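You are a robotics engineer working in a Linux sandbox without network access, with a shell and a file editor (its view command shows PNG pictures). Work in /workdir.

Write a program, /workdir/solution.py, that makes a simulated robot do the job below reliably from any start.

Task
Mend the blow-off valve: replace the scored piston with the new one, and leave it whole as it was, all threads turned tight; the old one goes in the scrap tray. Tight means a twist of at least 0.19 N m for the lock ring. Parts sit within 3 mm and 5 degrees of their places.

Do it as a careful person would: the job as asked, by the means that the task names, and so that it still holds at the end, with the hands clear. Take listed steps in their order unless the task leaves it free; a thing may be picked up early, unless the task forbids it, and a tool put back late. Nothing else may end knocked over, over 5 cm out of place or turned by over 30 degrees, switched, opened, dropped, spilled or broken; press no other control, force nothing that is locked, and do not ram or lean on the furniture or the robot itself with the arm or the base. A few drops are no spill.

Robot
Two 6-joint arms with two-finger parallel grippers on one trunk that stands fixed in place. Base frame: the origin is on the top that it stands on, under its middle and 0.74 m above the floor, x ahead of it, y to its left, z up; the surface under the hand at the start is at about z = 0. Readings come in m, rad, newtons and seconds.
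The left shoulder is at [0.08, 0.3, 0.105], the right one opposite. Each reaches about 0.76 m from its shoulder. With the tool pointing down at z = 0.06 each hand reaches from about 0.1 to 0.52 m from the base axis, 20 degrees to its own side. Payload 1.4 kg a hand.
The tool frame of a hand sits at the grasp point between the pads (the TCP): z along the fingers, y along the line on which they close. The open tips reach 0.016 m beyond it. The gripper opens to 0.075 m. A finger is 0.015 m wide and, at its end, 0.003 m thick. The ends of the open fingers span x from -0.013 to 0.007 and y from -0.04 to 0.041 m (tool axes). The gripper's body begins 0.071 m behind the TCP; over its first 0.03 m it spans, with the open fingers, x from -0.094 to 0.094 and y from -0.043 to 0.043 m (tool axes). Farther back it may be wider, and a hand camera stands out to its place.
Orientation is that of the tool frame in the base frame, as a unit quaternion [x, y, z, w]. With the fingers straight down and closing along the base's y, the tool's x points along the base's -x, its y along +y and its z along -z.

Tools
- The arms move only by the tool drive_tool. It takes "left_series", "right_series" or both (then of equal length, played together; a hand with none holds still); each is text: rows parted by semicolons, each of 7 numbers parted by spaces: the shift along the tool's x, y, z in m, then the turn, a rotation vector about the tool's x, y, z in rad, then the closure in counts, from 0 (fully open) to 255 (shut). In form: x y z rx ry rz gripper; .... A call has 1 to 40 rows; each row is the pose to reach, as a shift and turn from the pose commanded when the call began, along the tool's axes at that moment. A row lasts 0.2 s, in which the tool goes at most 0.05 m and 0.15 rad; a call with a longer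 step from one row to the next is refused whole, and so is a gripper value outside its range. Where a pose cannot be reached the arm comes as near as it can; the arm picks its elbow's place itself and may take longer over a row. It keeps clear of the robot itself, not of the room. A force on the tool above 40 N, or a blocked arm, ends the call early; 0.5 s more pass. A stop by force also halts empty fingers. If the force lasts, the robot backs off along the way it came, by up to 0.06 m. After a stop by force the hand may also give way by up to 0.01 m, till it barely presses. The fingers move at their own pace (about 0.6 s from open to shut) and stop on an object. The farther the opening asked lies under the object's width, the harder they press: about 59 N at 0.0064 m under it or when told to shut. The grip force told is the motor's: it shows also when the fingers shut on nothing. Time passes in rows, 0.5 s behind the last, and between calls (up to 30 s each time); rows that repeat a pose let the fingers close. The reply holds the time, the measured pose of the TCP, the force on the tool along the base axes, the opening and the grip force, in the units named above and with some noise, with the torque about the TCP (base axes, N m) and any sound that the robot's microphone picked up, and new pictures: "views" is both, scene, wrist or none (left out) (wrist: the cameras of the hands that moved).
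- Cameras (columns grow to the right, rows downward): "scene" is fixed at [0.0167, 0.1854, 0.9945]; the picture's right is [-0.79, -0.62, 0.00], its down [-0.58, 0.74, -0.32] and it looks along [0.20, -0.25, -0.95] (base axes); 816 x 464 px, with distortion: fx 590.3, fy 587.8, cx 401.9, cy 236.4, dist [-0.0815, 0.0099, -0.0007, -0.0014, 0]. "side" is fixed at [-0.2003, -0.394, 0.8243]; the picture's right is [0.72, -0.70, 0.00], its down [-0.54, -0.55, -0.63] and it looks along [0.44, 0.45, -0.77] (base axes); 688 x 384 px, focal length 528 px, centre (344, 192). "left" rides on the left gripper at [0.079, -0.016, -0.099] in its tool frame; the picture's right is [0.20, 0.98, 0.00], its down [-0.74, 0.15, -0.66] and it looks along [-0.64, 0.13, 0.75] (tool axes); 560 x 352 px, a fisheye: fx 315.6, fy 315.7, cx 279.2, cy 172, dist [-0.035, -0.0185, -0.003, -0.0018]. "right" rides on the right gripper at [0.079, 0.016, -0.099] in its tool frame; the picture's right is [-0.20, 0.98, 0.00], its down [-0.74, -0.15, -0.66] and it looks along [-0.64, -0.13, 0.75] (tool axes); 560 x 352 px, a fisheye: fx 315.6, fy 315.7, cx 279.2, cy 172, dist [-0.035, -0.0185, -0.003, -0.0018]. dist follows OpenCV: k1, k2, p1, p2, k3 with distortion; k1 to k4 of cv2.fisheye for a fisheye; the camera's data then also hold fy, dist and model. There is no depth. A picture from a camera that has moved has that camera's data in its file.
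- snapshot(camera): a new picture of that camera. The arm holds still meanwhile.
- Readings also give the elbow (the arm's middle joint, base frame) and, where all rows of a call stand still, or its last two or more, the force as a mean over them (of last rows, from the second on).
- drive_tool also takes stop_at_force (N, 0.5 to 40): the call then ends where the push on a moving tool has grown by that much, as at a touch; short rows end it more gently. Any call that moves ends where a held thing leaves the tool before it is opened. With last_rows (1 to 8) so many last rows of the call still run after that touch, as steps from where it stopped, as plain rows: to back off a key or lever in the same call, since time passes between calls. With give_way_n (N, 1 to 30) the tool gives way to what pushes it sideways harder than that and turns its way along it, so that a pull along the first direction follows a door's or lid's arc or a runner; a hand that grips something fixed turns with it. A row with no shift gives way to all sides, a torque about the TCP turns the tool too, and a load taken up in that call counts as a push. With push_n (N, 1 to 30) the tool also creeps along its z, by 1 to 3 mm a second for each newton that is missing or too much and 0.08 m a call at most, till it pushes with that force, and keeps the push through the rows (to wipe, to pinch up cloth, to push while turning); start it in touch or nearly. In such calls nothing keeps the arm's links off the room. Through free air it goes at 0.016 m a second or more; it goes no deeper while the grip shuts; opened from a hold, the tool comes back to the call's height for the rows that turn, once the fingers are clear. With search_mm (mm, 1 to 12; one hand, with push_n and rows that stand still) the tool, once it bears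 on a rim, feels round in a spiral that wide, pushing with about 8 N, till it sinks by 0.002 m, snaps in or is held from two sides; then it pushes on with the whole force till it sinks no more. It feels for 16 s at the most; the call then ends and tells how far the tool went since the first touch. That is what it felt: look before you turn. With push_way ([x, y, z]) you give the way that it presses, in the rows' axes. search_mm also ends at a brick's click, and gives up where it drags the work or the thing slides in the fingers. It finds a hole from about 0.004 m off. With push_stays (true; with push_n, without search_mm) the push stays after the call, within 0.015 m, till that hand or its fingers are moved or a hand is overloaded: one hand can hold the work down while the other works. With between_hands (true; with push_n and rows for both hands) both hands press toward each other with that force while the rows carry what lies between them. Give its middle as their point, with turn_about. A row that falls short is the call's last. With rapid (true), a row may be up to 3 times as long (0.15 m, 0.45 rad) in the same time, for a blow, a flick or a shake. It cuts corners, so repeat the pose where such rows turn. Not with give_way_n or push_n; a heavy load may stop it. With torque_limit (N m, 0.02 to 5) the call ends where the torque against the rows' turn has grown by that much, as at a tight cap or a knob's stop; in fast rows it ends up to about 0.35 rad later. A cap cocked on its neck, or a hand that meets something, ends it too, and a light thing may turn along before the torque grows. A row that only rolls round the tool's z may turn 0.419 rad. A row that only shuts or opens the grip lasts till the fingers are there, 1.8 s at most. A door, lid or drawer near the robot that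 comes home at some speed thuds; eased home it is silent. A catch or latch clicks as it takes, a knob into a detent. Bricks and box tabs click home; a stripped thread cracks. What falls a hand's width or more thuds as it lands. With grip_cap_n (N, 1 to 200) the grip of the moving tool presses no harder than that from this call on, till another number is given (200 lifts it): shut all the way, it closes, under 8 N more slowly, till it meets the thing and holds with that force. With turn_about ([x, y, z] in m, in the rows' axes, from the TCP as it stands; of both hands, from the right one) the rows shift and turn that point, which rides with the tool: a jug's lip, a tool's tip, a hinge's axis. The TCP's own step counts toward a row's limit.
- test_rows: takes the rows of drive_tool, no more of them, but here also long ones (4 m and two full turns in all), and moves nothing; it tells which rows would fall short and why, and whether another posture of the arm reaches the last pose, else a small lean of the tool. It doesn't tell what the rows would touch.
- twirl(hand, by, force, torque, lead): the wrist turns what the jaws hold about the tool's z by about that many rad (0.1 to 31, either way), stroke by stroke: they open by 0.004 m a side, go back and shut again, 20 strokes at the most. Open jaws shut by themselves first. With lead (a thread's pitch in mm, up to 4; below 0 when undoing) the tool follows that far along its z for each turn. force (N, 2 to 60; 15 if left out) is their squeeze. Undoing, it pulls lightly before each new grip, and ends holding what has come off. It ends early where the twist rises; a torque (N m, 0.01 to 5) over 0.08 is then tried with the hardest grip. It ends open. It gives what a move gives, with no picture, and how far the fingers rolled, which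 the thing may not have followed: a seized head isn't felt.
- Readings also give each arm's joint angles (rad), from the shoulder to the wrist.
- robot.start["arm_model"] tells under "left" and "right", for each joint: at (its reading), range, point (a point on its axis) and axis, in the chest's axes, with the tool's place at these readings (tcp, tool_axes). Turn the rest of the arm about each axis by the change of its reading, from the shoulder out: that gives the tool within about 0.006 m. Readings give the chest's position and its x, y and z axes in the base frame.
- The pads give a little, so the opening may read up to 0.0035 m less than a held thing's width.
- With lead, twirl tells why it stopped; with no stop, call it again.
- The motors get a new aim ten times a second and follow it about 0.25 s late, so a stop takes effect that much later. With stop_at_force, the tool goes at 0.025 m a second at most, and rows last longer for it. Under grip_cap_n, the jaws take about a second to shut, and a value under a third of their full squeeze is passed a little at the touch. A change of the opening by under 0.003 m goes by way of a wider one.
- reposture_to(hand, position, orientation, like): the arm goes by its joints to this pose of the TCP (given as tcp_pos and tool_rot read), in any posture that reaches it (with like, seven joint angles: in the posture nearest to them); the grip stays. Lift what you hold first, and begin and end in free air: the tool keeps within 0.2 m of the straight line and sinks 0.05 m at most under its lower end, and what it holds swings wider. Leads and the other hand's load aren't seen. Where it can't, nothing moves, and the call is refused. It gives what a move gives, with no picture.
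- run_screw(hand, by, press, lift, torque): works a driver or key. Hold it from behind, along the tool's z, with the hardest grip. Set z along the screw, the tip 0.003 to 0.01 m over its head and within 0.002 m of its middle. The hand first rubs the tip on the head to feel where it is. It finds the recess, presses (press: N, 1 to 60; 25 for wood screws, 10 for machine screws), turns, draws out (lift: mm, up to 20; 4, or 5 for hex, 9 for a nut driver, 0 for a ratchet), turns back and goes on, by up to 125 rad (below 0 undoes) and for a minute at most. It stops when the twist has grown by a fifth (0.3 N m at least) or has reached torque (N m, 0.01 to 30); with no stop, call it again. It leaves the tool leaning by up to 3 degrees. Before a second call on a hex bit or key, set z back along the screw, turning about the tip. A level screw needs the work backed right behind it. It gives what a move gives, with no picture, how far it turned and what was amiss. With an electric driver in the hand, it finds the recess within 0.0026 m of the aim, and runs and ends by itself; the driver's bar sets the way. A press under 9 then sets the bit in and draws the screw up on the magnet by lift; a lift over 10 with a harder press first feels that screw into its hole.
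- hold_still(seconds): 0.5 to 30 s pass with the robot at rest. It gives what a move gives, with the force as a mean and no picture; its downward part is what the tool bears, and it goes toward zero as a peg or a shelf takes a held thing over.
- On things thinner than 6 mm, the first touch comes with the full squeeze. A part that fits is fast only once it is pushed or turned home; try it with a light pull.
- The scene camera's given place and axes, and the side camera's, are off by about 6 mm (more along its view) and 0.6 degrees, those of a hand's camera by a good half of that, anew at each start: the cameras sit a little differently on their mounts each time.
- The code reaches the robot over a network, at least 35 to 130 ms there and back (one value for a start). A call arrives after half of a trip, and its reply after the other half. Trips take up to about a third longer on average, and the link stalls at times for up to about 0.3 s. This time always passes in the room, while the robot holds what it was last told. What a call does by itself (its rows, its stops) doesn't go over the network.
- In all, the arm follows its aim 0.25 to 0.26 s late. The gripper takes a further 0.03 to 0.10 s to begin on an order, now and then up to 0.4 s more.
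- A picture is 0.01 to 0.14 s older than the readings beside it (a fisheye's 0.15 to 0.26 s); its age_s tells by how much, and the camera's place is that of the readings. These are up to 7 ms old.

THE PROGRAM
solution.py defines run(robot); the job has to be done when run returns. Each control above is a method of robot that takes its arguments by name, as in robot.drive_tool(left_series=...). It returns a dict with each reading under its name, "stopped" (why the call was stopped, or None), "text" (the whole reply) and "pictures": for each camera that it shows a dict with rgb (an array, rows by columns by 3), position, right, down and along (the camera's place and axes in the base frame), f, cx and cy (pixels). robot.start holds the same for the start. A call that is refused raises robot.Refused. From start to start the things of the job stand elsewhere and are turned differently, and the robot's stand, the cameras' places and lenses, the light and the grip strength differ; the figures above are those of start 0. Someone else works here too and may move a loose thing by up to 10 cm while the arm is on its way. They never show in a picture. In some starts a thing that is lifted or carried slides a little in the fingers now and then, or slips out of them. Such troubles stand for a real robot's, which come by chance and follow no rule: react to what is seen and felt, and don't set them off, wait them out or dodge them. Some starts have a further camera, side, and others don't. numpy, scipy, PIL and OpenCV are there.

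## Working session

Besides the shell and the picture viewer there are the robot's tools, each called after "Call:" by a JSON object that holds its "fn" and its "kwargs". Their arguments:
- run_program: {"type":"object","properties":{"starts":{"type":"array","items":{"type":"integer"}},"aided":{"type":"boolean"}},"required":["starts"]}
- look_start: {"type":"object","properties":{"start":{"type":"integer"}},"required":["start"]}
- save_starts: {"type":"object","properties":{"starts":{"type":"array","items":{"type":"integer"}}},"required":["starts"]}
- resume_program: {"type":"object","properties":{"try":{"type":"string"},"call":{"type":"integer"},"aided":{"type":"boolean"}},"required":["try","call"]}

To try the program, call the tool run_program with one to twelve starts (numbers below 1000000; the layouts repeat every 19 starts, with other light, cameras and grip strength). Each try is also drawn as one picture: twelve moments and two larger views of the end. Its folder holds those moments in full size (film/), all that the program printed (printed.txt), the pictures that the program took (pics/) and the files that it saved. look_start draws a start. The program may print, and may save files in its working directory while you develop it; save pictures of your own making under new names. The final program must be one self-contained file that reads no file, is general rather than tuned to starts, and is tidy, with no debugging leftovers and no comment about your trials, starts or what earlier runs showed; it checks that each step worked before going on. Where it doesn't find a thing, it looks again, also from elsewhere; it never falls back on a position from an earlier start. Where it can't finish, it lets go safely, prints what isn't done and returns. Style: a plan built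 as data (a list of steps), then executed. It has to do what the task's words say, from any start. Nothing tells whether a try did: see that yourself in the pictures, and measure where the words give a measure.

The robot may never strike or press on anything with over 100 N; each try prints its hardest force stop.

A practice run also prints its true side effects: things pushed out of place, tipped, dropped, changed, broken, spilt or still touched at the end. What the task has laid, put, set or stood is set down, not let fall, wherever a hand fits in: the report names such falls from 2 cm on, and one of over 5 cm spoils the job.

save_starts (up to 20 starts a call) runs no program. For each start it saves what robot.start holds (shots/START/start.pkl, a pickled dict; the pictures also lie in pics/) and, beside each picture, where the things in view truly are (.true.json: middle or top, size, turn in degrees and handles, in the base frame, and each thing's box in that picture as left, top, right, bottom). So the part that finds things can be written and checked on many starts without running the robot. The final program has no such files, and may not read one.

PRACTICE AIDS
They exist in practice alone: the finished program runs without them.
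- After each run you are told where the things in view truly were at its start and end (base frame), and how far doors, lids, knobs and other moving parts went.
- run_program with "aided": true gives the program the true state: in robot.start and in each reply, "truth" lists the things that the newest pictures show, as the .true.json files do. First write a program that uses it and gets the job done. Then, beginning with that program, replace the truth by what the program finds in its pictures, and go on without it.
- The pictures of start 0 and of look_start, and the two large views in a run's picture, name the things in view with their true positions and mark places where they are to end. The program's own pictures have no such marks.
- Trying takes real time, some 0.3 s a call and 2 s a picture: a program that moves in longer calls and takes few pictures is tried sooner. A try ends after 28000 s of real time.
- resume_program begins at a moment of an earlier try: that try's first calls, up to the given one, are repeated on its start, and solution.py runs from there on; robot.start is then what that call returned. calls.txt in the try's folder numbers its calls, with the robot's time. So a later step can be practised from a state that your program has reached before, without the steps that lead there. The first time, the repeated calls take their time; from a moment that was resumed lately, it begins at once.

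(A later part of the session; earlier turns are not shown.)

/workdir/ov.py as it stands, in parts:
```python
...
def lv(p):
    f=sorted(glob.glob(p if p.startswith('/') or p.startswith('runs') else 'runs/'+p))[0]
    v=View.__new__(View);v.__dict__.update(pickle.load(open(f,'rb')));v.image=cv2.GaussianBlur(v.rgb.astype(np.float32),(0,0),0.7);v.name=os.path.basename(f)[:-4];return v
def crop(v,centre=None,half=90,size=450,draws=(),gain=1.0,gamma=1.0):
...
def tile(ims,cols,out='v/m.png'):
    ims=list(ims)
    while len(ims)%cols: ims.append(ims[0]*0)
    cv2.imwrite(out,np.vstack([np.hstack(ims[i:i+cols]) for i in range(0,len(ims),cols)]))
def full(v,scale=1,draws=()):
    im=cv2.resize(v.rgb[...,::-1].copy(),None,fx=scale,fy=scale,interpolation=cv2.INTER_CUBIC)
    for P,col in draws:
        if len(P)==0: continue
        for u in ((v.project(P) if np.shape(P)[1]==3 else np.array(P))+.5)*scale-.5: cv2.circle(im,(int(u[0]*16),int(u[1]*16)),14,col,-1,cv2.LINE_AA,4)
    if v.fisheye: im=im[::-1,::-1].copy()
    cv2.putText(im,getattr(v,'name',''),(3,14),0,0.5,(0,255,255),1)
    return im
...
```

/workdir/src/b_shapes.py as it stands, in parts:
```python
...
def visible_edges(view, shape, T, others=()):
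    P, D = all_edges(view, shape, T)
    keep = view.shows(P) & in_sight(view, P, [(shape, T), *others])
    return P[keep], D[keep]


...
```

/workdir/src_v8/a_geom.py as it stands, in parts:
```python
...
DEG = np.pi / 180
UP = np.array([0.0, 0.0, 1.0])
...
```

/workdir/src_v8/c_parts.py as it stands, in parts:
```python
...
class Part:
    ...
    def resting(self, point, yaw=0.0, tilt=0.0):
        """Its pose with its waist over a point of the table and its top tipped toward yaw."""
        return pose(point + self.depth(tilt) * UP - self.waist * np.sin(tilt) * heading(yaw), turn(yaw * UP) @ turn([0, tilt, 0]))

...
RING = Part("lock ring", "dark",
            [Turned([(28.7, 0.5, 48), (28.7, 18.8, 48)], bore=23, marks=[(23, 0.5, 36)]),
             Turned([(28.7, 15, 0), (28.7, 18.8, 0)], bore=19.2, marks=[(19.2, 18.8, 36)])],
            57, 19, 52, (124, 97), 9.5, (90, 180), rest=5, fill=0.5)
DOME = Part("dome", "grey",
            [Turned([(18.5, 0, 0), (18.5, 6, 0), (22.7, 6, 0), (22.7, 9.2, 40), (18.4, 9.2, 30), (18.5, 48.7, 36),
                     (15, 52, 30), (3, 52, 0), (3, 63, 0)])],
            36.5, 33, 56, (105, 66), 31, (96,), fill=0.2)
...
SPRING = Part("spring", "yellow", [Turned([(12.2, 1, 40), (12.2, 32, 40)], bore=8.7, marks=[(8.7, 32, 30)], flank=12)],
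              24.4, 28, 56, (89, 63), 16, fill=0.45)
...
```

Call:
{"fn": "run_program", "kwargs": {"starts": [2015,2025,2027,2028,2029,2030,2031,2032], "aided": true}}

```text
start 2015: the program ran to its end; ended at 1217 s after 715 calls; force stops 0; side effects: bv worn was dropped, not set down; picture: runs/033_start2015/film.png
truly, at the start (base frame, m): new piston middle [0.161, 0.202, 0.027], turned 36.0 degrees; valve dome middle [0.165, 0.08, 0.088], turned -90.0 degrees; lock ring middle [0.165, 0.08, 0.062], turned -90.0 degrees; scrap top [0.15, -0.11, 0.004], turned -90.0 degrees; leaflet middle [0.405, 0.095, 0.133], turned -95.0 degrees; aerosol can middle [0.58, -0.48, 0.098], turned -76.0 degrees; scrap tray middle [0.15, -0.11, 0.015], turned -90.0 degrees; sealed tub middle [0.58, 0.63, 0.025], turned -104.0 degrees
truly, at the end (base frame, m): new piston middle [0.165, 0.08, 0.057], turned 36.0 degrees; piston spring middle [0.165, 0.08, 0.072], turned -110.0 degrees; spring seat middle [0.164, 0.081, 0.093], turned -16.0 degrees; valve dome middle [0.165, 0.081, 0.088], turned 92.0 degrees; lock ring middle [0.165, 0.08, 0.062], turned 163.0 degrees; scored piston middle [0.172, -0.132, 0.02], turned 37.0 degrees; scrap top [0.15, -0.11, 0.004], turned -90.0 degrees; aerosol can middle [0.58, -0.48, 0.098], turned -76.0 degrees; scrap tray middle [0.15, -0.11, 0.015], turned -90.0 degrees
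lay_aside (lock ring): the fingers have shut on nothing
lay_aside (dome): the fingers have shut on nothing
lay_aside (dome): stopped in row 7 (left hand): the held thing left the tool; the commanded pose is now the measured one
lay_aside (spring seat): the fingers have shut on nothing
scrap (scored piston): the fingers have shut on nothing
put_on (new piston): the fingers have shut on nothing
put_on (spring): the fingers have shut on nothing
The lock ring is home, at a twist of 0.87 N m as read.

start 2025: the program ran to its end; ended at 1196 s after 765 calls; force stops 0; side effects: none; picture: runs/033_start2025/film.png
truly, at the start (base frame, m): new piston middle [0.12, 0.151, 0.027], turned -87.0 degrees; valve dome middle [0.315, 0.08, 0.088], turned -90.0 degrees; lock ring middle [0.315, 0.08, 0.062], turned -90.0 degrees; scrap top [0.3, -0.11, 0.004], turned -90.0 degrees; leaflet middle [0.556, 0.156, 0.133], turned -94.0 degrees; scrap tray middle [0.3, -0.11, 0.015], turned -90.0 degrees; aerosol can middle [0.73, -0.48, 0.098], turned -76.0 degrees
truly, at the end (base frame, m): new piston middle [0.315, 0.08, 0.057], turned -93.0 degrees; valve dome middle [0.315, 0.081, 0.088], turned -88.0 degrees; lock ring middle [0.315, 0.08, 0.062], turned -116.0 degrees; scored piston middle [0.302, -0.109, 0.031], turned -160.0 degrees; scrap top [0.3, -0.11, 0.004], turned -90.0 degrees
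lay_aside (lock ring): the fingers have shut on nothing
lay_aside (spring seat): the fingers have shut on nothing
scrap (scored piston): the scrap tray is not where it should be
put_on (new piston): the fingers have shut on nothing
put_on (spring): the fingers have shut on nothing
put_on (dome): the fingers have shut on nothing
The lock ring is home, at a twist of 0.81 N m as read.

start 2027: the program ran to its end; ended at 928 s after 396 calls; force stops 0; side effects: none; picture: runs/033_start2027/film.png
truly, at the start (base frame, m): new piston middle [0.102, -0.018, 0.027], turned -1.0 degrees; valve dome middle [0.215, 0.08, 0.088], turned -90.0 degrees; lock ring middle [0.215, 0.08, 0.062], turned -90.0 degrees; scrap top [0.2, -0.11, 0.004], turned -90.0 degrees; leaflet middle [0.469, 0.131, 0.133], turned -76.0 degrees; scrap tray middle [0.2, -0.11, 0.015], turned -90.0 degrees; aerosol can middle [0.63, -0.48, 0.098], turned -76.0 degrees
truly, at the end (base frame, m): new piston middle [0.102, -0.018, 0.027], turned -1.0 degrees; piston spring middle [0.216, 0.08, 0.072], turned -89.0 degrees; spring seat middle [0.216, 0.079, 0.093], turned -82.0 degrees; valve dome middle [0.119, 0.394, 0.02], turned -13.0 degrees; lock ring middle [0.253, 0.373, 0.01], turned -39.0 degrees; scored piston middle [0.215, 0.08, 0.057], turned -90.0 degrees; leaflet middle [0.469, 0.131, 0.133], turned -76.0 degrees; scrap tray middle [0.2, -0.11, 0.015], turned -90.0 degrees
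lay_aside (lock ring): the fingers have shut on nothing
lay_aside (dome): the fingers have shut on nothing
lay_aside (dome): the dome is not where it should be
lay_aside (dome): the dome is not where it should be
lay_aside (dome): the dome is not where it should be
lay_aside (dome): the right hand fell short
lay_aside (dome): the dome is not where it should be
lay_aside (dome): the dome is not where it should be
lay_aside (dome): the right hand fell short
FAILED lay_aside dome 8 attempts failed

start 2028: the program ran to its end; ended at 439 s after 171 calls; force stops 0; side effects: none; picture: runs/033_start2028/film.png
truly, at the start (base frame, m): new piston middle [0.182, 0.112, 0.027], turned -13.0 degrees; valve dome middle [0.265, -0.02, 0.088], turned -90.0 degrees; lock ring middle [0.265, -0.02, 0.062], turned -90.0 degrees; scrap top [0.25, -0.21, 0.004], turned -90.0 degrees; leaflet middle [0.498, -0.154, 0.133], turned -80.0 degrees; scrap tray middle [0.25, -0.21, 0.015], turned -90.0 degrees; sealed tub middle [0.68, 0.53, 0.025], turned -104.0 degrees; aerosol can middle [0.68, -0.58, 0.098], turned -76.0 degrees
truly, at the end (base frame, m): new piston middle [0.182, 0.112, 0.027], turned -13.0 degrees; valve dome middle [0.265, -0.02, 0.088], turned -90.0 degrees; lock ring middle [0.17, 0.015, 0.01], turned -113.0 degrees; scrap top [0.25, -0.21, 0.004], turned -90.0 degrees; scrap tray middle [0.25, -0.21, 0.015], turned -90.0 degrees; leaflet middle [0.498, -0.154, 0.133], turned -80.0 degrees
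lay_aside (lock ring): the fingers have shut on nothing
lay_aside (lock ring): the lock ring is not where it should be
lay_aside (lock ring): the lock ring is not where it should be
lay_aside (lock ring): the lock ring is not where it should be
lay_aside (lock ring): the lock ring is not where it should be
lay_aside (lock ring): the lock ring is not where it should be
lay_aside (lock ring): the lock ring is not where it should be
lay_aside (lock ring): the lock ring is not where it should be
FAILED lay_aside lock ring 8 attempts failed

start 2029: the program ran to its end; ended at 1099 s after 680 calls; force stops 0; side effects: bv worn was dropped, not set down; picture: runs/033_start2029/film.png
truly, at the start (base frame, m): new piston middle [0.158, 0.195, 0.027], turned 27.0 degrees; valve dome middle [0.215, 0.08, 0.088], turned -90.0 degrees; lock ring middle [0.215, 0.08, 0.062], turned -90.0 degrees; scrap top [0.2, -0.11, 0.004], turned -90.0 degrees; leaflet middle [0.477, 0.054, 0.133], turned -106.0 degrees; scrap tray middle [0.2, -0.11, 0.015], turned -90.0 degrees; aerosol can middle [0.63, -0.48, 0.098], turned -76.0 degrees; sealed tub middle [0.63, 0.63, 0.025], turned -104.0 degrees
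truly, at the end (base frame, m): new piston middle [0.215, 0.08, 0.057], turned -52.0 degrees; valve dome middle [0.215, 0.08, 0.088], turned -170.0 degrees; lock ring middle [0.215, 0.08, 0.062], turned -163.0 degrees; scored piston middle [0.228, -0.14, 0.02], turned -153.0 degrees; scrap top [0.201, -0.113, 0.004], turned -90.0 degrees; scrap tray middle [0.201, -0.113, 0.015], turned -90.0 degrees
lay_aside (lock ring): the fingers have shut on nothing
lay_aside (dome): the fingers have shut on nothing
lay_aside (spring seat): the fingers have shut on nothing
lay_aside (spring): the fingers have shut on nothing
scrap (scored piston): the fingers have shut on nothing
put_on (new piston): the fingers have shut on nothing
The lock ring is home, at a twist of 0.69 N m as read.

start 2030: the program ran to its end; ended at 1104 s after 643 calls; force stops 0; side effects: none; picture: runs/033_start2030/film.png
truly, at the start (base frame, m): new piston middle [0.333, 0.179, 0.027], turned -119.0 degrees; valve dome middle [0.315, -0.07, 0.088], turned -90.0 degrees; lock ring middle [0.315, -0.07, 0.062], turned -90.0 degrees; scrap top [0.3, -0.26, 0.004], turned -90.0 degrees; scrap tray middle [0.3, -0.26, 0.015], turned -90.0 degrees; leaflet middle [0.56, -0.151, 0.133], turned -101.0 degrees; sealed tub middle [0.73, 0.48, 0.025], turned -104.0 degrees
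truly, at the end (base frame, m): new piston middle [0.315, -0.07, 0.057], turned 96.0 degrees; valve dome middle [0.315, -0.07, 0.088], turned -99.0 degrees; lock ring middle [0.315, -0.07, 0.062], turned 170.0 degrees; scored piston middle [0.303, -0.26, 0.031], turned -123.0 degrees; scrap top [0.3, -0.26, 0.004], turned -90.0 degrees; scrap tray middle [0.3, -0.26, 0.015], turned -90.0 degrees
lay_aside (spring seat): the fingers have shut on nothing
lay_aside (spring): the fingers have shut on nothing
scrap (scored piston): the scrap tray is not where it should be
put_on (new piston): the fingers have shut on nothing
put_on (dome): the fingers have shut on nothing
screw_on (lock ring): the fingers have shut on nothing
The lock ring is home, at a twist of 0.89 N m as read.

start 2031: the program ran to its end; ended at 1263 s after 680 calls; force stops 0; side effects: none; picture: runs/033_start2031/film.png
truly, at the start (base frame, m): new piston middle [0.22, 0.021, 0.027], turned -80.0 degrees; valve dome middle [0.315, 0.08, 0.088], turned -90.0 degrees; lock ring middle [0.315, 0.08, 0.062], turned -90.0 degrees; scrap top [0.3, -0.11, 0.004], turned -90.0 degrees; scrap tray middle [0.3, -0.11, 0.015], turned -90.0 degrees; leaflet middle [0.58, 0.058, 0.133], turned -93.0 degrees; aerosol can middle [0.73, -0.48, 0.098], turned -76.0 degrees
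truly, at the end (base frame, m): new piston middle [0.315, 0.08, 0.057], turned 28.0 degrees; piston spring middle [0.314, 0.08, 0.072], turned -3.0 degrees; spring seat middle [0.314, 0.081, 0.093], turned -92.0 degrees; valve dome middle [0.315, 0.081, 0.088], turned -92.0 degrees; lock ring middle [0.315, 0.08, 0.062], turned -132.0 degrees; scored piston middle [0.3, -0.11, 0.031], turned -151.0 degrees; scrap top [0.3, -0.11, 0.004], turned -90.0 degrees
lay_aside (spring): the fingers have shut on nothing
lay_aside (spring): the spring is not where it should be
lay_aside (spring): the spring is not where it should be
lay_aside (spring): the spring is not where it should be
lay_aside (spring): the spring is not where it should be
lay_aside (spring): the spring is not where it should be
lay_aside (spring): the spring is not where it should be
scrap (scored piston): the scrap tray is not where it should be
scrap (scored piston): stopped in row 7 (right hand): the held thing left the tool; the commanded pose is now the measured one
put_on (new piston): the fingers have shut on nothing
put_on (spring seat): the fingers have shut on nothing
put_on (dome): the fingers have shut on nothing
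screw_on (lock ring): the fingers have shut on nothing
The lock ring is home, at a twist of 0.62 N m as read.

start 2032: the program ran to its end; ended at 985 s after 552 calls; force stops 8, the hardest at 47 N; side effects: bv worn was dropped, not set down; picture: runs/033_start2032/film.png
truly, at the start (base frame, m): new piston middle [0.261, 0.246, 0.027], turned 80.0 degrees; valve dome middle [0.215, 0.13, 0.088], turned -90.0 degrees; lock ring middle [0.215, 0.13, 0.062], turned -90.0 degrees; scrap top [0.2, -0.06, 0.004], turned -90.0 degrees; leaflet middle [0.461, 0.195, 0.133], turned -80.0 degrees; aerosol can middle [0.63, -0.43, 0.098], turned -76.0 degrees; scrap tray middle [0.2, -0.06, 0.015], turned -90.0 degrees
truly, at the end (base frame, m): new piston middle [0.241, 0.236, 0.016], turned 0.0 degrees; piston spring middle [0.214, 0.132, 0.046], turned -116.0 degrees; spring seat middle [0.214, 0.132, 0.067], turned -55.0 degrees; valve dome middle [0.08, 0.109, 0.031], turned -92.0 degrees; lock ring middle [0.213, 0.406, 0.01], turned -100.0 degrees; scored piston middle [0.215, -0.063, 0.02], turned 179.0 degrees; scrap top [0.2, -0.06, 0.004], turned -90.0 degrees; scrap tray middle [0.2, -0.06, 0.015], turned -90.0 degrees
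lay_aside (lock ring): the fingers have shut on nothing
lay_aside (spring seat): the fingers have shut on nothing
lay_aside (spring): the fingers have shut on nothing
scrap (scored piston): the fingers have shut on nothing
put_on (new piston): the fingers have shut on nothing
put_on (spring): stopped in row 6 (left hand): the force on the tool passed its limit at 42 N (the readings are from after the stop); the commanded pose is now the measured one
put_on (spring): stopped in row 3 (left hand): the force on the tool passed its limit at 47 N (the readings are from after the stop); the commanded pose is now the measured one
put_on (spring): stopped in row 3 (left hand): the force on the tool passed its limit at 43 N (the readings are from after the stop); the commanded pose is now the measured one
put_on (spring): stopped in row 4 (left hand): the force on the tool passed its limit at 47 N (the readings are from after the stop); the commanded pose is now the measured one
put_on (spring seat): stopped in row 6 (left hand): the force on the tool passed its limit at 40 N (the readings are from after the stop); the commanded pose is now the measured one
put_on (spring seat): stopped in row 3 (left hand): the force on the tool passed its limit at 44 N (the readings are from after the stop); the commanded pose is now the measured one
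put_on (spring seat): stopped in row 3 (left hand): the force on the tool passed its limit at 43 N (the readings are from after the stop); the commanded pose is now the measured one
put_on (spring seat): stopped in row 3 (left hand): the force on the tool passed its limit at 45 N (the readings are from after the stop); the commanded pose is now the measured one
put_on (spring seat): the spring seat is not where it should be
put_on (spring seat): the spring seat is not where it should be
put_on (spring seat): the spring seat is not where it should be
put_on (spring seat): the spring seat is not where it should be
FAILED put_on spring seat 8 attempts failed
```

```bash
cd /workdir; awk '/DROP new piston/,0' runs/033_start2032/out.txt | head -40 | cut -c1-190
```

```text
DROP new piston from [ 27.4  69.5 153.7]
   # 352 drive_tool TEXT ['heard: thud']
#352 2 t557 l [ 19.2  49.9 154.9] tilt [-0.1 -0.1] roll 1 F [-1.8, 3.6, -3.8] Tz -0.01 w 17.1 0.0 part [ 20.3  49.4 102.2]
!! put_on (new piston): the fingers have shut on nothing
-- recover new piston
-- free_hand
#354 1 t559 l [ 19.7  49.8 155.1] tilt [0.2 0.1] roll 1 F [-0.4, 0.1, -0.7] Tz -0.02 w 35.0 0.1
-- locate new piston
      stance l [214.9 129.9  30. ] r 230 score 1.00 roll -0.0 lean 0.00
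#355 10 t562 l [  1.1  -0.4 155.5] tilt [ 0.4 -0. ] roll 0 F [1.2, -1.2, 0.6] Tz -0.01 w 35.0 0.0
      fit valve 0.80 [ 1.8 -1.  -1.8 -0.5 -0.3  0.1] at 
      fit scored piston 0.54 [ 0.2  0.   2.1  0.4 -1.5  0. ] at [215.  129.9  32.1]
      fit scored piston 0.48 [-0.  -0.6  1.7  0.2  2.8  0. ] at [214.8 129.3  35.8]
      lift_of new piston 0.0020520939217197956
      truth new piston [241 236  16] y0 t90
kept 356 
== end real 838 cpu 52
kept 356 
== 7 put_on spring real 838 cpu 52
      stance l [214.9 129.9  56. ] r 230 score 1.00 roll -0.0 lean 0.00
      stance l [322.2 171.1  -2.6] r 292 score 0.93 roll -0.6 lean 0.00
      stance r [214.9 129.9  56. ] r 457 score 0.56 roll -1.8 lean 0.00
      stance r [322.2 171.1  -2.6] r 539 score -1.00 roll 0.0 lean 0.00
      stance l [322.2 171.1  -2.6] r 292 score 0.93 roll -0.6 lean 0.00
-- pick_up spring left
      stance l [322.2 171.1  -2.6] r 292 score 0.93 roll -0.6 lean 0.00
#357 13 t566 l [ 99.1  53.9 107.4] tilt [-0.2  0.2] roll -36 F [-4.7, 3.4, -2.8] Tz 0.02 w 35.0 0.1
#358 1 t567 l [ 99.2  54.4 107.5] tilt [-0.2 -0. ] roll -36 F [-1.2, 0.4, -1.0] Tz -0.02 w 45.8 0.0
      fit spring 0.84 [-2.2 -0.7  1.1  0.1  0.4 -0.1] at [320.  170.4  -1.5]
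      fit spring 0.84 [-2.2 -0.7  1.1  0.1  0.4 -0.2] at [320.  170.4  -1.4]
      colour spring 0.93 0.00
      found spring (array([320.1, 170.4,  -1.5]), 'tilt 0 way -11')
      truth piston spring [320 171  16] y-144 t180
#360 2 t568 l [ 99.3  54.3 107.5] tilt [-0.2 -0. ] roll -36 F [-0.2, -0.3, 0.4] Tz -0.02 w 45.8 0.0
#361 10 t571 l [103.8  42.7  55.4] tilt [-0.1 -0.1] roll -34 F [2.1, -1.0, 0.1] Tz -0.04 w 45.8 0.0
      fit spring 0.81 [-0.2 -0.6  1.1  0.2 -0.2  0.1] at [319.9 169.8  -0.3]
      fit spring 0.81 [-0.2 -0.6  1.1  0.2 -0.2  0.1] at [319.9 169.8  -0.3]
      colour spring 0.97 0.00
      found spring (array([319.8, 169.8,  -0.3]), 'tilt 0 way -131')
      truth piston spring [320 171  16] y-144 t180
```

```bash
cd /workdir && awk '/DROP lock ring/,0' runs/033_start2028/out.txt | grep -v stance | head -70 | cut -c1-170
```

```text
DROP lock ring from [-91.6 -44.  155.4]
   # 81 drive_tool TEXT ['heard: thud']
#81 2 t172 r [-109.6  -53.4  155.9] tilt [0.9 1.6] roll 19 F [1.5, 0.6, 1.1] Tz 0.03 w 62.6 0.0 part [-109.1  -50.9  136.8]
!! lay_aside (lock ring): the fingers have shut on nothing
-- recover lock ring
-- free_hand
#83 1 t176 r [-111.   -54.1  156.1] tilt [0.8 1.3] roll 18 F [0.7, 0.9, -0.6] Tz 0.03 w 35.1 0.1
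-- locate lock ring
-- park
#84 31 t183 r [-118.7 -504.   155.7] tilt [ 1.1 -2.4] roll 0 F [0.0, -0.7, 0.0] Tz -0.02 w 35.1 0.1
      fit valve 0.80 [ 0.3 -0.1  0.   0.  -0.   0. ] at 
         try 0.67 merit 27 tilt 88 way 24
         try 0.62 merit 23 tilt 91 way -155
         try 0.78 merit 44 tilt 1 way 166
         try 0.56 merit 13 tilt 90 way -175
         try 0.57 merit 17 tilt 179 way -5
         try 0.60 merit 18 tilt 92 way 157
         try 0.59 merit 18 tilt 89 way 164
         try 0.62 merit 22 tilt 88 way -23
      found lock ring (array([170.2, -36.2,  -0.4]), 'tilt 1 way 166')
      truth lock ring [170 -37  10] y-112 t0
-- park
      fit valve 0.80 [ 0.3 -0.1  0.   0.  -0.   0. ] at 
      fit ? 0.87 [-2.5 -1.5 -0.   0.  -0.  -0.5] at [ 250.5 -208.5   -0. ]
-- pick_up lock ring right
-- park
#87 40 t195 r [   7.6 -105.2  157. ] tilt [1.6 1.2] roll 72 F [2.1, 2.1, 2.9] Tz -0.02 w 35.1 0.1
#88 16 t198 r [-82.9 -24.3 109. ] tilt [ 0.1 -0.2] roll 89 F [-1.4, -1.1, -1.9] Tz -0.01 w 35.1 0.1
#89 1 t199 r [-83.  -24.1 109. ] tilt [ 0.1 -0.2] roll 89 F [-1.1, -1.4, -0.9] Tz 0.02 w 75.1 0.1
      fit lock ring 0.69 [ 0.1  1.5  3.1 -0.7 -1.   0.2] at [170.3 -34.8   2.8]
      fit lock ring 0.69 [ 0.1  1.5  3.1 -0.7 -1.   0.1] at [170.3 -34.8   2.8]
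      colour lock ring 0.97 0.32
      found lock ring (array([170.2, -34.7,   2.6]), 'tilt 1 way 147')
      truth lock ring [170 -37  10] y-112 t0
      found lock ring (array([170.2, -34.7,   2.6]), 'tilt 1 way 147')
      truth lock ring [170 -37  10] y-112 t0
#91 2 t201 r [-82.8 -23.4 110.1] tilt [ 0.1 -0.1] roll 89 F [-0.8, -1.7, -0.2] Tz 0.01 w 75.1 0.1
#92 11 t203 r [-93.8 -15.6  47.9] tilt [-0.2  0.1] roll 86 F [-0.2, 1.2, -0.7] Tz 0.07 w 75.1 0.1
      fit lock ring 0.06 [ 1.2 -1.8 -0.1  0.1  0.1  0. ] at [171.4 -36.5   2.5]
      fit lock ring 0.15 [15.6 10.4 -1.  -0.2  0.5 -0.1] at [185.7 -24.2   1.7]
      colour lock ring 0.79 0.49
      found lock ring None
      truth lock ring [170  15  10] y-113 t0
      found lock ring None
      truth lock ring [170  15  10] y-113 t0
!! lay_aside (lock ring): the lock ring is not where it should be
-- recover lock ring
-- free_hand
-- locate lock ring
-- park
#94 40 t212 r [   8.7 -414.   154.1] tilt [ 2.7 -1.5] roll 24 F [6.4, -1.3, 2.8] Tz 0.05 w 75.1 0.2
#95 19 t217 r [-119.1 -502.3  155.4] tilt [ 1.2 -2.4] roll -0 F [0.2, -1.0, -0.1] Tz -0.04 w 75.1 0.0
      fit valve 0.80 [ 0.3 -0.2  0.   0.  -0.   0. ] at 
         try 0.66 merit 28 tilt 91 way -155
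         try 0.80 merit 46 tilt 0 way -173
         try 0.56 merit 14 tilt 91 way 178
         try 0.56 merit 14 tilt 90 way -149
         try 0.56 merit 13 tilt 90 way -124
         try 0.57 merit 17 tilt 179 way -1
         try 0.62 merit 22 tilt 92 way 157
         try 0.56 merit 14 tilt 90 way 163
         try 0.62 merit 21 tilt 88 way -23
      found lock ring (array([170.5,  15.4,  -0.5]), 'tilt 0 way -173')
      truth lock ring [170  15  10] y-113 t0
-- park
      fit valve 0.80 [ 0.3 -0.1  0.   0.  -0.   0. ] at 
      fit ? 0.87 [-2.8 -1.5 -0.   0.  -0.  -0.4] at [ 250.2 -208.5   -0. ]
-- pick_up lock ring left
-- park
-- train
```

```bash
cd /workdir && awk '/DROP lock ring/,0' runs/033_start2028/out.txt | grep -v -E "stance|try|valve|park" | sed -n 38,100p | cut -c1-150
```

```text
#95 19 t217 r [-119.1 -502.3  155.4] tilt [ 1.2 -2.4] roll -0 F [0.2, -1.0, -0.1] Tz -0.04 w 75.1 0.0
      found lock ring (array([170.5,  15.4,  -0.5]), 'tilt 0 way -173')
      truth lock ring [170  15  10] y-113 t0
      fit ? 0.87 [-2.8 -1.5 -0.   0.  -0.  -0.4] at [ 250.2 -208.5   -0. ]
-- pick_up lock ring left
-- train
#98 1 t222 l [-118.9  544.   154.5] tilt [-0.1  0.1] roll -0 F [0.3, 0.3, -0.3] Tz 0.0 w 75.1 0.1
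#99 40 t231 l [-44.1  68.9 154.9] tilt [ 0.3 -0.2] roll -0 F [0.7, 1.8, 0.2] Tz -0.04 w 75.1 0.1
#100 5 t233 l [-42.8  67.7 154.7] tilt [0.1 0.1] roll -0 F [-0.8, 1.3, -0.9] Tz 0.02 w 75.1 0.1
mount True [ 79.  -11.2 -93. ]
#103 15 t237 l [-75.    6.4 141.2] tilt [ 0.  -0.1] roll 62 F [-0.5, 1.4, -1.4] Tz 0.04 w 75.1 0.0
#105 23 t243 l [ 25.7  71.8 139.9] tilt [ 0.1 -0.1] roll -62 F [4.7, -6.3, 3.6] Tz 0.06 w 75.1 0.0
#107 15 t247 l [-28.2  41.  154.9] tilt [ 1.5 -2.4] roll 0 F [-0.3, 0.0, 0.0] Tz -0.04 w 75.1 0.0
#109 36 t255 l [-79.6  37.3 109. ] tilt [0.1 0.2] roll -106 F [-0.5, -0.1, 0.6] Tz 0.01 w 75.1 0.2
#110 1 t256 l [-79.7  37.3 109. ] tilt [0.1 0.2] roll -106 F [0.0, -0.5, 0.3] Tz -0.02 w 75.1 0.1
      fit lock ring 0.68 [ 2.7  0.1  1.3  0.  -1.1 -0.3] at [173.2  15.5   0.8]
      fit lock ring 0.68 [ 2.7  0.1  1.3  0.  -1.2 -0.3] at [173.2  15.5   0.9]
      colour lock ring 0.85 0.34
      found lock ring (array([173. ,  15.5,   0.8]), 'tilt 1 way -179')
      truth lock ring [170  15  10] y-113 t0
      found lock ring (array([173. ,  15.5,   0.8]), 'tilt 1 way -179')
      truth lock ring [170  15  10] y-113 t0
#112 2 t257 l [-79.7  37.3 108.9] tilt [0.1 0.2] roll -106 F [0.3, -0.6, -0.2] Tz 0.02 w 75.1 0.1
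#113 11 t260 l [-91.4  35.6  44.6] tilt [-0. -0.] roll -104 F [-0.9, 0.1, 0.2] Tz 0.03 w 75.1 0.0
      fit lock ring 0.44 [-0.4 -1.3  0.  -0.3 -0.4 -0.2] at [172.7  14.2   0.8]
      fit lock ring 0.45 [-0.3 -1.3  0.  -0.3 -0.5 -0.2] at [172.7  14.2   0.8]
      colour lock ring 1.00 0.41
      found lock ring None
      truth lock ring [170  15  10] y-113 t0
      found lock ring None
      truth lock ring [170  15  10] y-113 t0
!! lay_aside (lock ring): the lock ring is not where it should be
-- recover lock ring
-- free_hand
-- locate lock ring
#115 40 t269 l [ 13.  455.5 155.4] tilt [-0.  0.] roll -28 F [4.4, 1.6, 1.8] Tz 0.0 w 75.1 0.0
#116 19 t274 l [-119.1  544.6  155.1] tilt [ 0.1 -0.1] roll -0 F [3.7, 3.5, 3.8] Tz 0.08 w 75.1 0.1
      found lock ring (array([170.3,  15.3,  -0.4]), 'tilt 1 way -176')
      truth lock ring [170  15  10] y-113 t0
      fit ? 0.87 [-2.6 -1.6 -0.   0.  -0.  -0.5] at [ 250.4 -208.6   -0. ]
-- pick_up lock ring left
#119 40 t287 l [ 20.1 125.8 157.3] tilt [ 0.1 -0.3] roll -86 F [4.4, -4.9, 3.4] Tz 0.1 w 75.1 0.0
#120 16 t291 l [-79.8  35.5 110.8] tilt [-0.   0.2] roll -106 F [-0.7, 0.2, -1.9] Tz 0.04 w 75.1 0.0
#121 1 t292 l [-79.6  35.5 110.8] tilt [-0.1  0.1] roll -106 F [-0.3, -1.5, -0.1] Tz -0.03 w 75.1 0.0
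      fit lock ring 0.67 [ 2.3  0.3  1.3 -0.1 -1.  -0.6] at [172.6  15.6   0.9]
      fit lock ring 0.67 [ 2.3  0.3  1.3 -0.1 -1.  -0.5] at [172.6  15.6   0.9]
      colour lock ring 0.85 0.32
      found lock ring (array([172.4,  15.6,   0.9]), 'tilt 1 way 174')
      truth lock ring [170  15  10] y-113 t0
      found lock ring (array([172.4,  15.6,   0.9]), 'tilt 1 way 174')
      truth lock ring [170  15  10] y-113 t0
#123 2 t293 l [-79.2  36.3 110.5] tilt [-0.1  0.2] roll -106 F [-1.8, 4.4, -3.0] Tz 0.03 w 75.1 0.0
#124 11 t296 l [-91.   34.9  45.6] tilt [-0.  -0.1] roll -104 F [-0.4, -0.7, -0.6] Tz 0.02 w 75.1 0.1
      fit lock ring 0.46 [-0.1 -1.5 -0.1 -0.1 -0.5 -0.1] at [172.3  14.1   0.8]
      fit lock ring 0.45 [-0.1 -1.5 -0.1  0.  -0.5 -0.1] at [172.3  14.1   0.8]
      colour lock ring 0.99 0.41
      found lock ring None
      truth lock ring [170  15  10] y-113 t0
      found lock ring None
      truth lock ring [170  15  10] y-113 t0
!! lay_aside (lock ring): the lock ring is not where it should be
-- recover lock ring
-- free_hand
```

```bash
cd /workdir && awk '/DROP dome/,0' runs/033_start2027/out.txt | grep -v -E "stance|try|fit valve|park|fit \?" | uniq | sed -n 1,90p | cut -c1-150
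```

```text
DROP dome from [ 11.6  78.2 154.8]
   # 142 drive_tool TEXT ['heard: thud']
#142 2 t273 l [ 14.6  97.8 154.5] tilt [ 0.1 -0. ] roll 3 F [1.9, -1.6, 1.4] Tz 0.01 w 41.8 0.1 part [ 17.   96.7 118.8]
!! lay_aside (dome): the fingers have shut on nothing
-- recover dome
-- free_hand
#144 1 t276 l [ 13.9  98.1 154.6] tilt [0.1 0.1] roll 3 F [0.6, 0.4, -0.2] Tz 0.01 w 34.9 0.0
-- locate dome
#145 26 t282 l [-68.6 444.4 153.7] tilt [-0.2 -0. ] roll 0 F [-0.1, 1.8, 0.6] Tz 0.02 w 34.9 0.0
      found dome None
      truth valve dome [119 394  20] y-13 t96
      found dome None
      truth valve dome [119 394  20] y-13 t96
      found dome None
      truth valve dome [119 394  20] y-13 t96
#149 14 t288 l [  9.4 332.4 155.6] tilt [ 0.  -0.1] roll -0 F [0.3, -0.3, -0.6] Tz -0.01 w 34.9 0.0
      found dome None
      truth valve dome [119 394  20] y-13 t96
#151 13 t291 l [ 45.2 220.4 155.3] tilt [ 0.2 -0. ] roll 0 F [0.5, -0.2, 1.1] Tz 0.02 w 34.9 0.0
      found dome None
      truth valve dome [119 394  20] y-13 t96
#153 14 t294 l [  9.  107.  155.1] tilt [-0.2 -0. ] roll 0 F [2.4, -4.1, 3.3] Tz 0.11 w 34.9 0.1
      found dome None
      truth valve dome [119 394  20] y-13 t96
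#155 13 t298 l [-83.4  33.5 155.4] tilt [0.  0.2] roll 0 F [-0.3, -0.4, 0.5] Tz 0.03 w 34.9 0.1
      found dome None
      truth 
#157 14 t302 l [-47.1  52.1 154.9] tilt [-0.2 -0.2] roll -52 F [0.6, -2.2, 1.1] Tz 0.02 w 34.9 0.0
      found dome None
      truth 
#159 15 t305 l [ 40.  180.2 154.8] tilt [0.1 0.1] roll -86 F [0.2, -0.6, -0.2] Tz -0.01 w 34.9 0.0
      found dome (array([196.5, 137. ,   0.2]), 'tilt 96 way -4')
      truth valve dome [119 394  20] y-13 t96
#161 37 t315 l [-67.2 443.9 154.5] tilt [ 0.1 -0.2] roll 0 F [1.5, 5.6, 3.0] Tz -0.06 w 34.9 0.0
-- pick_up dome right
-- train
#167 1 t316 r [ -68.3 -603.6  155.8] tilt [ 0.1 -0.1] roll 0 F [-1.0, -1.0, 0.5] Tz -0.04 w 75.0 0.0
#168 40 t325 r [  57.5 -146.4  154.3] tilt [0.3 0.7] roll 0 F [-3.2, -5.4, -2.9] Tz 0.06 w 75.0 0.1
#169 13 t328 r [-31.7 -73.6 153.4] tilt [0.6 1.5] roll -0 F [-1.1, -6.9, -3.4] Tz 0.05 w 75.0 0.1
mount True [  82.7   15.3 -103. ]
#172 15 t333 r [ 37.5 -65.8 140. ] tilt [1.6 2.4] roll 61 F [-1.0, -0.5, -2.1] Tz 0.04 w 75.0 0.1
#174 23 t338 r [-72.6 -21.2 139.9] tilt [0.6 2.7] roll -61 F [-1.5, -3.4, -1.3] Tz 0.04 w 75.0 0.0
#176 15 t342 r [-18.3 -46.6 155.3] tilt [2.4 6.2] roll 0 F [-1.4, -1.3, -1.3] Tz 0.03 w 75.0 0.1
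#178 20 t348 r [-129.    65.4  111.7] tilt [0.1 2.9] roll -91 F [-3.4, -12.0, -5.4] Tz -0.09 w 75.0 0.0
#179 1 t349 r [-127.5   65.8  112.7] tilt [0.3 3.1] roll -91 F [0.4, 0.7, 0.3] Tz 0.01 w 58.9 0.0
      fit dome 0.40 [ 3.8 -4.7 -0.5 -0.   0.1  6.3] at [169.5 134.6  23.2]
      fit dome 0.46 [ 13.7 -11.2   1.6   0.    0.2  -2.9] at [179.5 128.   25.3]
      colour dome 0.28 0.09
      found dome (array([226.1, 103.5,   0.7]), 'tilt 96 way -1')
      truth valve dome [119 394  20] y-13 t96
      found dome (array([226.1, 103.5,   0.7]), 'tilt 96 way -1')
      truth valve dome [119 394  20] y-13 t96
#181 2 t350 r [-127.    65.6  113.1] tilt [0.3 3.1] roll -91 F [0.5, -0.3, -0.1] Tz -0.02 w 58.9 0.0
#182 17 t354 r [-31.   35.1  78.3] tilt [36.4  2.8] roll -72 F [-7.9, 1.5, 5.4] Tz -0.23 w 58.9 0.0
#183 6 t356 r [-30.9  35.   78.1] tilt [36.9  2.9] roll -72 F [-9.8, -1.5, 6.4] Tz -0.23 w 58.9 0.0
#184 6 t358 r [-30.9  35.1  78. ] tilt [36.8  2.9] roll -72 F [-8.7, -7.3, 4.4] Tz -0.24 w 58.9 0.1
      fit dome 0.39 [-2.1  0.8  1.9  0.   0.  -3.5] at [193.2 105.1  26.2]
      fit dome 0.56 [ 15.5 -14.5   2.1  -0.1  -0.6  -4.7] at [210.8  89.7  26.3]
      colour dome 0.07 0.21
      found dome (array([233.9,  95. ,   3.9]), 'tilt 96 way -31')
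      truth valve dome [119 394  20] y-13 t96
      found dome (array([233.9,  95. ,   3.9]), 'tilt 96 way -31')
      truth valve dome [119 394  20] y-13 t96
-- pick_up dome right
#186 34 t367 r [ 33.8   3.3 108. ] tilt [1.9 1.8] roll 85 F [-1.3, -2.2, -1.3] Tz 0.03 w 58.9 0.0
#187 6 t368 r [ 31.1   7.9 111.4] tilt [1.4 2.4] roll 85 F [-3.8, -11.1, -4.2] Tz 0.07 w 58.9 0.1
#188 1 t369 r [ 31.5   7.9 111.7] tilt [1.4 2.6] roll 85 F [0.3, -1.2, -1.5] Tz -0.03 w 58.9 0.1
      fit dome 0.20 [-2.8 -1.9 -0.7  0.1  0.2  1.4] at [204.6 108.9  26.7]
      fit dome 0.46 [-18.6  -8.3   0.   -0.3  -0.6   3.2] at [188.8 102.4  27.5]
      colour dome 0.11 0.32
      found dome None
      truth valve dome [119 394  20] y-13 t96
      found dome None
      truth valve dome [119 394  20] y-13 t96
!! lay_aside (dome): the dome is not where it should be
-- recover dome
-- free_hand
-- locate dome
#190 40 t378 r [  57.1 -564.2  155.8] tilt [ 1.3 -1.1] roll 18 F [2.4, -0.7, 1.4] Tz 0.02 w 58.9 0.1
#191 16 t382 r [ -67.7 -603.4  156. ] tilt [-0.1  0. ] roll -0 F [0.1, 0.1, -0.2] Tz 0.01 w 58.9 0.1
#192 40 t391 l [ 19.3  19.  154.6] tilt [-0.2  0.2] roll -0 F [-1.6, 3.8, -2.5] Tz 0.02 w 34.9 0.1
#193 8 t393 l [ -1.2   0.2 155.5] tilt [0.1 0.1] roll -0 F [3.1, -4.5, 3.0] Tz 0.06 w 34.9 0.1
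      fit dome 0.42 [-0.3  0.2 -3.2  0.7 -2.4  0. ] at [215.4  80.   52.8]
      fit dome 0.42 [-1.   0.6 -5.3 -0.3 -0.1  0. ] at [214.7  80.4  54.8]
      lift_of dome None
      truth 
#195 40 t402 l [-25.2 425.  156.7] tilt [-0.1  0.2] roll -0 F [2.7, 5.7, 3.4] Tz -0.05 w 34.9 0.0
#196 8 t405 l [-68.9 443.9 155.3] tilt [-0.1  0.1] roll 0 F [-2.7, -3.9, -3.2] Tz -0.05 w 34.9 0.1
      found dome None
      truth 
```

```bash
cd /workdir && awk '/DROP spring from/,0' runs/033_start2031/out.txt | grep -v -E "stance|try|fit valve|park|fit \?" | uniq | sed -n 1,45p | cut -c1-150; cat > q28.py <<'E'
from ov import *
a=lv('033_start2028/views/0114_*');T=a.loose['lock ring']
b=lv('033_start2028/views/0111_*')
c=lv('033_start2027/views/0160_*')
s=lv('033_start2027/views/0146_*')
ims=[full(a,1.4,[(visible_edges(a,RING.shape,T)[0],(0,0,255))]),full(b,1.4,[(visible_edges(b,RING.shape,T)[0],(0,0,255))]),full(c,1.4,[(visible_edges(c,DOME.shape,DOME.resting(np.array([.1965,.137,0]),-4*DEG,96*DEG))[0],(0,0,255))]),cv2.resize(full(s,1,[(np.array([[.119,.394,.02]]),(0,0,255))]),(784,493))]
tile(ims,2)
E
python3 q28.py
```

```text
DROP spring from [-121.4  -71.8  155.1]
#136 2 t263 l [-139.   -81.9  154.7] tilt [ 0.3 -0.2] roll 0 F [-0.8, 4.8, -4.1] Tz -0.01 w 29.4 0.1 part [-138.5  -82.9  126. ]
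!! lay_aside (spring): the fingers have shut on nothing
-- recover spring
-- free_hand
#138 1 t266 l [-138.4  -82.7  154.5] tilt [ 0.3 -0.5] roll -0 F [0.9, 0.1, 0.1] Tz -0.02 w 35.0 0.0
-- locate spring
#139 40 t274 l [-52.5 379.4 154.9] tilt [-0.1 -0.1] roll 0 F [-0.4, -0.3, -1.5] Tz 0.02 w 35.0 0.0
#140 14 t278 l [-167.2  442.2  155.6] tilt [ 0.1 -0.1] roll 0 F [-2.0, -4.3, -3.2] Tz 0.01 w 35.0 0.0
      found spring None
      truth piston spring [192   6  16] y-115 t0
      found spring (array([  65.9, -639.2,   -1.5]), 'tilt 90 way -160')
      truth piston spring [192   6  16] y-115 t0
-- pick_up spring right
-- train
#144 1 t281 r [-168.4 -604.8  155.1] tilt [-0.  -0.3] roll 0 F [0.0, 0.0, 0.6] Tz -0.03 w 74.9 0.1
#145 40 t290 r [   3.6 -122.5  156. ] tilt [3.9 4.2] roll -0 F [-4.8, -5.5, -3.0] Tz -0.03 w 74.9 0.0
#146 10 t292 r [-45.6 -65.5 155.9] tilt [3.4 5.3] roll -0 F [-0.4, 0.2, 0.8] Tz 0.02 w 74.9 0.1
mount True [ 85.5  18.8 -97.3]
#149 15 t297 r [ 22.9 -71.3 138.4] tilt [3.5 4. ] roll 59 F [-0.1, 0.1, -0.6] Tz 0.02 w 74.9 0.0
#151 22 t302 r [-74.6  -6.1 139.7] tilt [2.3 4.8] roll -60 F [-0.6, -0.5, -0.1] Tz 0.03 w 74.9 0.0
#153 15 t306 r [-27.9 -41.8 155.2] tilt [5. 7.] roll 0 F [-1.6, -1.5, -1.7] Tz 0.02 w 74.9 0.1
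#155 40 t315 r [ -55.7 -664.8  154.4] tilt [ 0.8 -1.1] roll -58 F [0.4, -0.6, 0.3] Tz 0.02 w 74.9 0.0
#156 18 t320 r [-233.6 -715.2  109.5] tilt [-0.1  0.1] roll -74 F [-0.3, -5.7, 1.9] Tz -0.03 w 74.9 0.0
#157 1 t321 r [-234.6 -715.1  109.3] tilt [-0.1  0.1] roll -74 F [0.3, 0.9, -0.6] Tz -0.04 w 46.9 0.0
      fit spring 0.00 [0. 0. 0. 0. 0. 0.] at [  80.9 -633.8   10.7]
      colour spring 0.00 0.00
      found spring None
      truth piston spring [192   6  16] y-115 t0
      found spring None
      truth piston spring [192   6  16] y-115 t0
!! lay_aside (spring): the spring is not where it should be
-- recover spring
-- free_hand
-- locate spring
#159 28 t327 r [-170.  -604.6  154.8] tilt [-0.1  0.1] roll 0 F [0.5, 0.3, 0.2] Tz -0.05 w 46.9 0.1
      found spring None
      truth piston spring [192   6  16] y-115 t0
      found spring (array([194.8,  25.8,  -0.7]), 'tilt 0 way -146')
      truth piston spring [192   6  16] y-115 t0
-- pick_up spring left
#163 40 t340 l [-57.9  11.9 154.6] tilt [ 0.2 -0.2] roll 46 F [0.1, 0.7, -1.0] Tz -0.06 w 35.0 0.0
#164 14 t343 l [-136.5  -52.2  109.1] tilt [0.  0.1] roll 54 F [0.7, 0.0, -0.1] Tz -0.02 w 35.0 0.0
#165 1 t344 l [-136.4  -52.2  109.1] tilt [ 0. -0.] roll 54 F [-0.3, 0.3, -0.4] Tz 0.0 w 45.8 0.0
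      fit spring 0.30 [ 1.1  0.5 -0.9  0.1  0.   0. ] at [195.9  26.3  -1.6]
```

View /workdir/v/m.png

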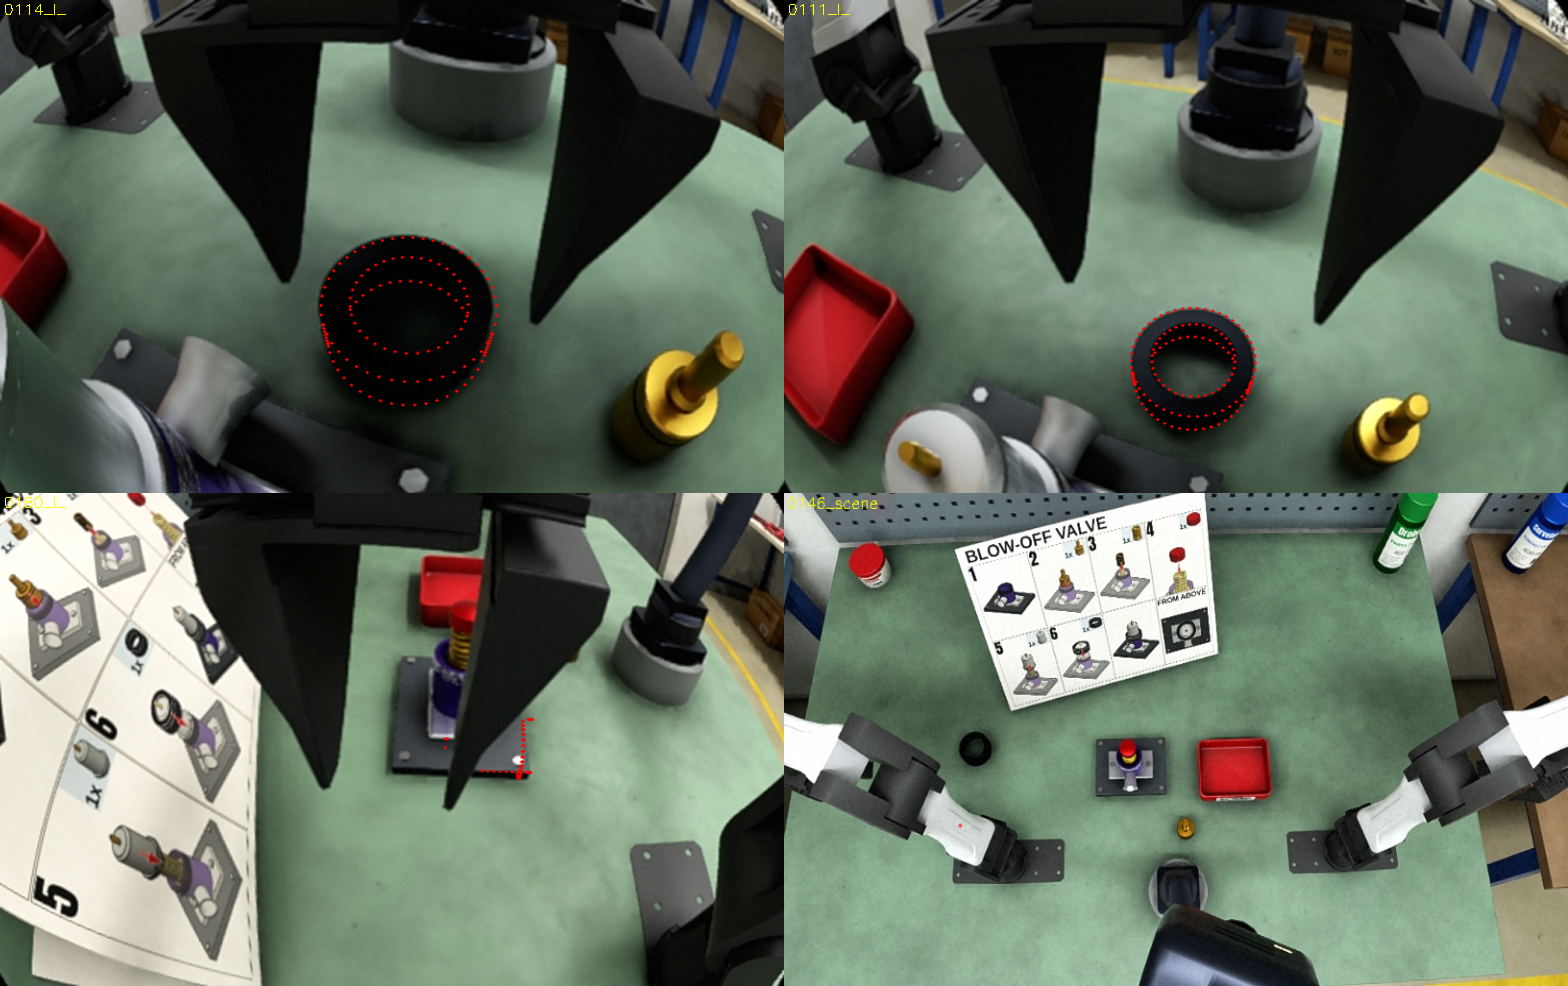

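```bash
cd /workdir && awk '/DROP spring from/,0' runs/033_start2031/out.txt | grep -v -E "stance|park|fit \?|^#|recover|free_hand" | uniq | sed -n 28,100p | cut -c1-150; cat > q28.py <<'E'
from ov import *
p=np.array([.192,.006,0])
ims=[]
for n in 141,142,166:
    a=lv('033_start2031/views/%04d_*'%n);ims.append(crop(a,p+.016*UP,half=40 if n<150 else 110,size=450,draws=[(visible_edges(a,SPRING.shape,SPRING.resting(p))[0][::3],(0,0,255))]))
tile(ims,3)
E
python3 q28.py
```

```text
         try 0.70 merit 29 tilt 90 way 79
         try 0.69 merit 28 tilt 90 way 91
         try 0.67 merit 26 tilt 90 way 128
         try 0.66 merit 25 tilt 90 way 131
         try 0.71 merit 30 tilt 90 way 163
         try 0.62 merit 21 tilt 90 way -159
         try 0.74 merit 25 tilt 90 way -93
         try 0.74 merit 25 tilt 90 way -91
         try 0.70 merit 22 tilt 90 way -50
         try 0.65 merit 18 tilt 90 way -45
         try 0.72 merit 28 tilt 90 way 169
      found spring (array([  65.9, -639.2,   -1.5]), 'tilt 90 way -160')
      truth piston spring [192   6  16] y-115 t0
      fit valve 0.76 [ 0.1 -0.2  0.   0.  -0.   0. ] at 
-- pick_up spring right
-- train
mount True [ 85.5  18.8 -97.3]
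      fit valve 0.79 [-4.4  5.9  0.8  1.9  0.7 -2.3] at 
      fit valve 0.76 [ 0.2  0.7  0.3  0.3  0.  -0.1] at 
      fit valve 0.79 [-1.2 -0.2  0.3  0.2  0.3 -0.1] at 
      fit valve 0.79 [ 1.3 -0.4 -0.7 -0.2 -0.2 -0.1] at 
      fit spring 0.00 [0. 0. 0. 0. 0. 0.] at [  80.9 -633.8   10.7]
      colour spring 0.00 0.00
      found spring None
      truth piston spring [192   6  16] y-115 t0
      found spring None
      truth piston spring [192   6  16] y-115 t0
!! lay_aside (spring): the spring is not where it should be
-- locate spring
      fit valve 0.76 [ 0.2 -0.2  0.   0.  -0.  -0. ] at 
         try 0.72 merit 12 tilt 90 way 12
         try 0.68 merit 23 tilt 91 way 29
         try 0.58 merit 13 tilt 90 way 46
         try 0.61 merit 9 tilt 90 way 103
         try 0.62 merit 9 tilt 90 way 106
         try 0.76 merit 14 tilt 90 way -160
         try 0.78 merit 14 tilt 90 way -158
         try 0.69 merit 5 tilt 90 way -122
         try 0.69 merit 9 tilt 90 way -70
         try 0.67 merit 8 tilt 90 way -70
      found spring None
      truth piston spring [192   6  16] y-115 t0
      fit valve 0.42 [-17.6   1.6  -0.    0.   -0.   -1.9] at 
         try 0.67 merit 19 tilt 90 way -4
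         try 0.55 merit 12 tilt 90 way 95
         try 0.56 merit 12 tilt 90 way 171
         try 0.73 merit 32 tilt 90 way -161
         try 0.65 merit 17 tilt 90 way -8
         try 0.58 merit 15 tilt 0 way 40
         try 0.74 merit 26 tilt 90 way -1
         try 0.80 merit 31 tilt 90 way 21
         try 0.56 merit 13 tilt 90 way 68
         try 0.74 merit 34 tilt 90 way 102
         try 0.74 merit 34 tilt 90 way 111
         try 0.72 merit 32 tilt 90 way 176
         try 0.71 merit 30 tilt 90 way -173
         try 0.81 merit 42 tilt 90 way -157
         try 0.80 merit 35 tilt 90 way -154
         try 0.72 merit 24 tilt 90 way -80
         try 0.75 merit 27 tilt 90 way -67
         try 0.74 merit 26 tilt 90 way -7
         try 0.64 merit 23 tilt 0 way -21
         try 0.67 merit 19 tilt 90 way 12
         try 0.69 merit 25 tilt 90 way 20
         try 0.69 merit 28 tilt 90 way 76
         try 0.68 merit 27 tilt 90 way 91
         try 0.66 merit 25 tilt 90 way 128
         try 0.67 merit 25 tilt 90 way 131
         try 0.70 merit 30 tilt 90 way 163
         try 0.64 merit 19 tilt 90 way -157
         try 0.74 merit 25 tilt 90 way -92
         try 0.74 merit 25 tilt 90 way -90
         try 0.72 merit 23 tilt 90 way -49
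```

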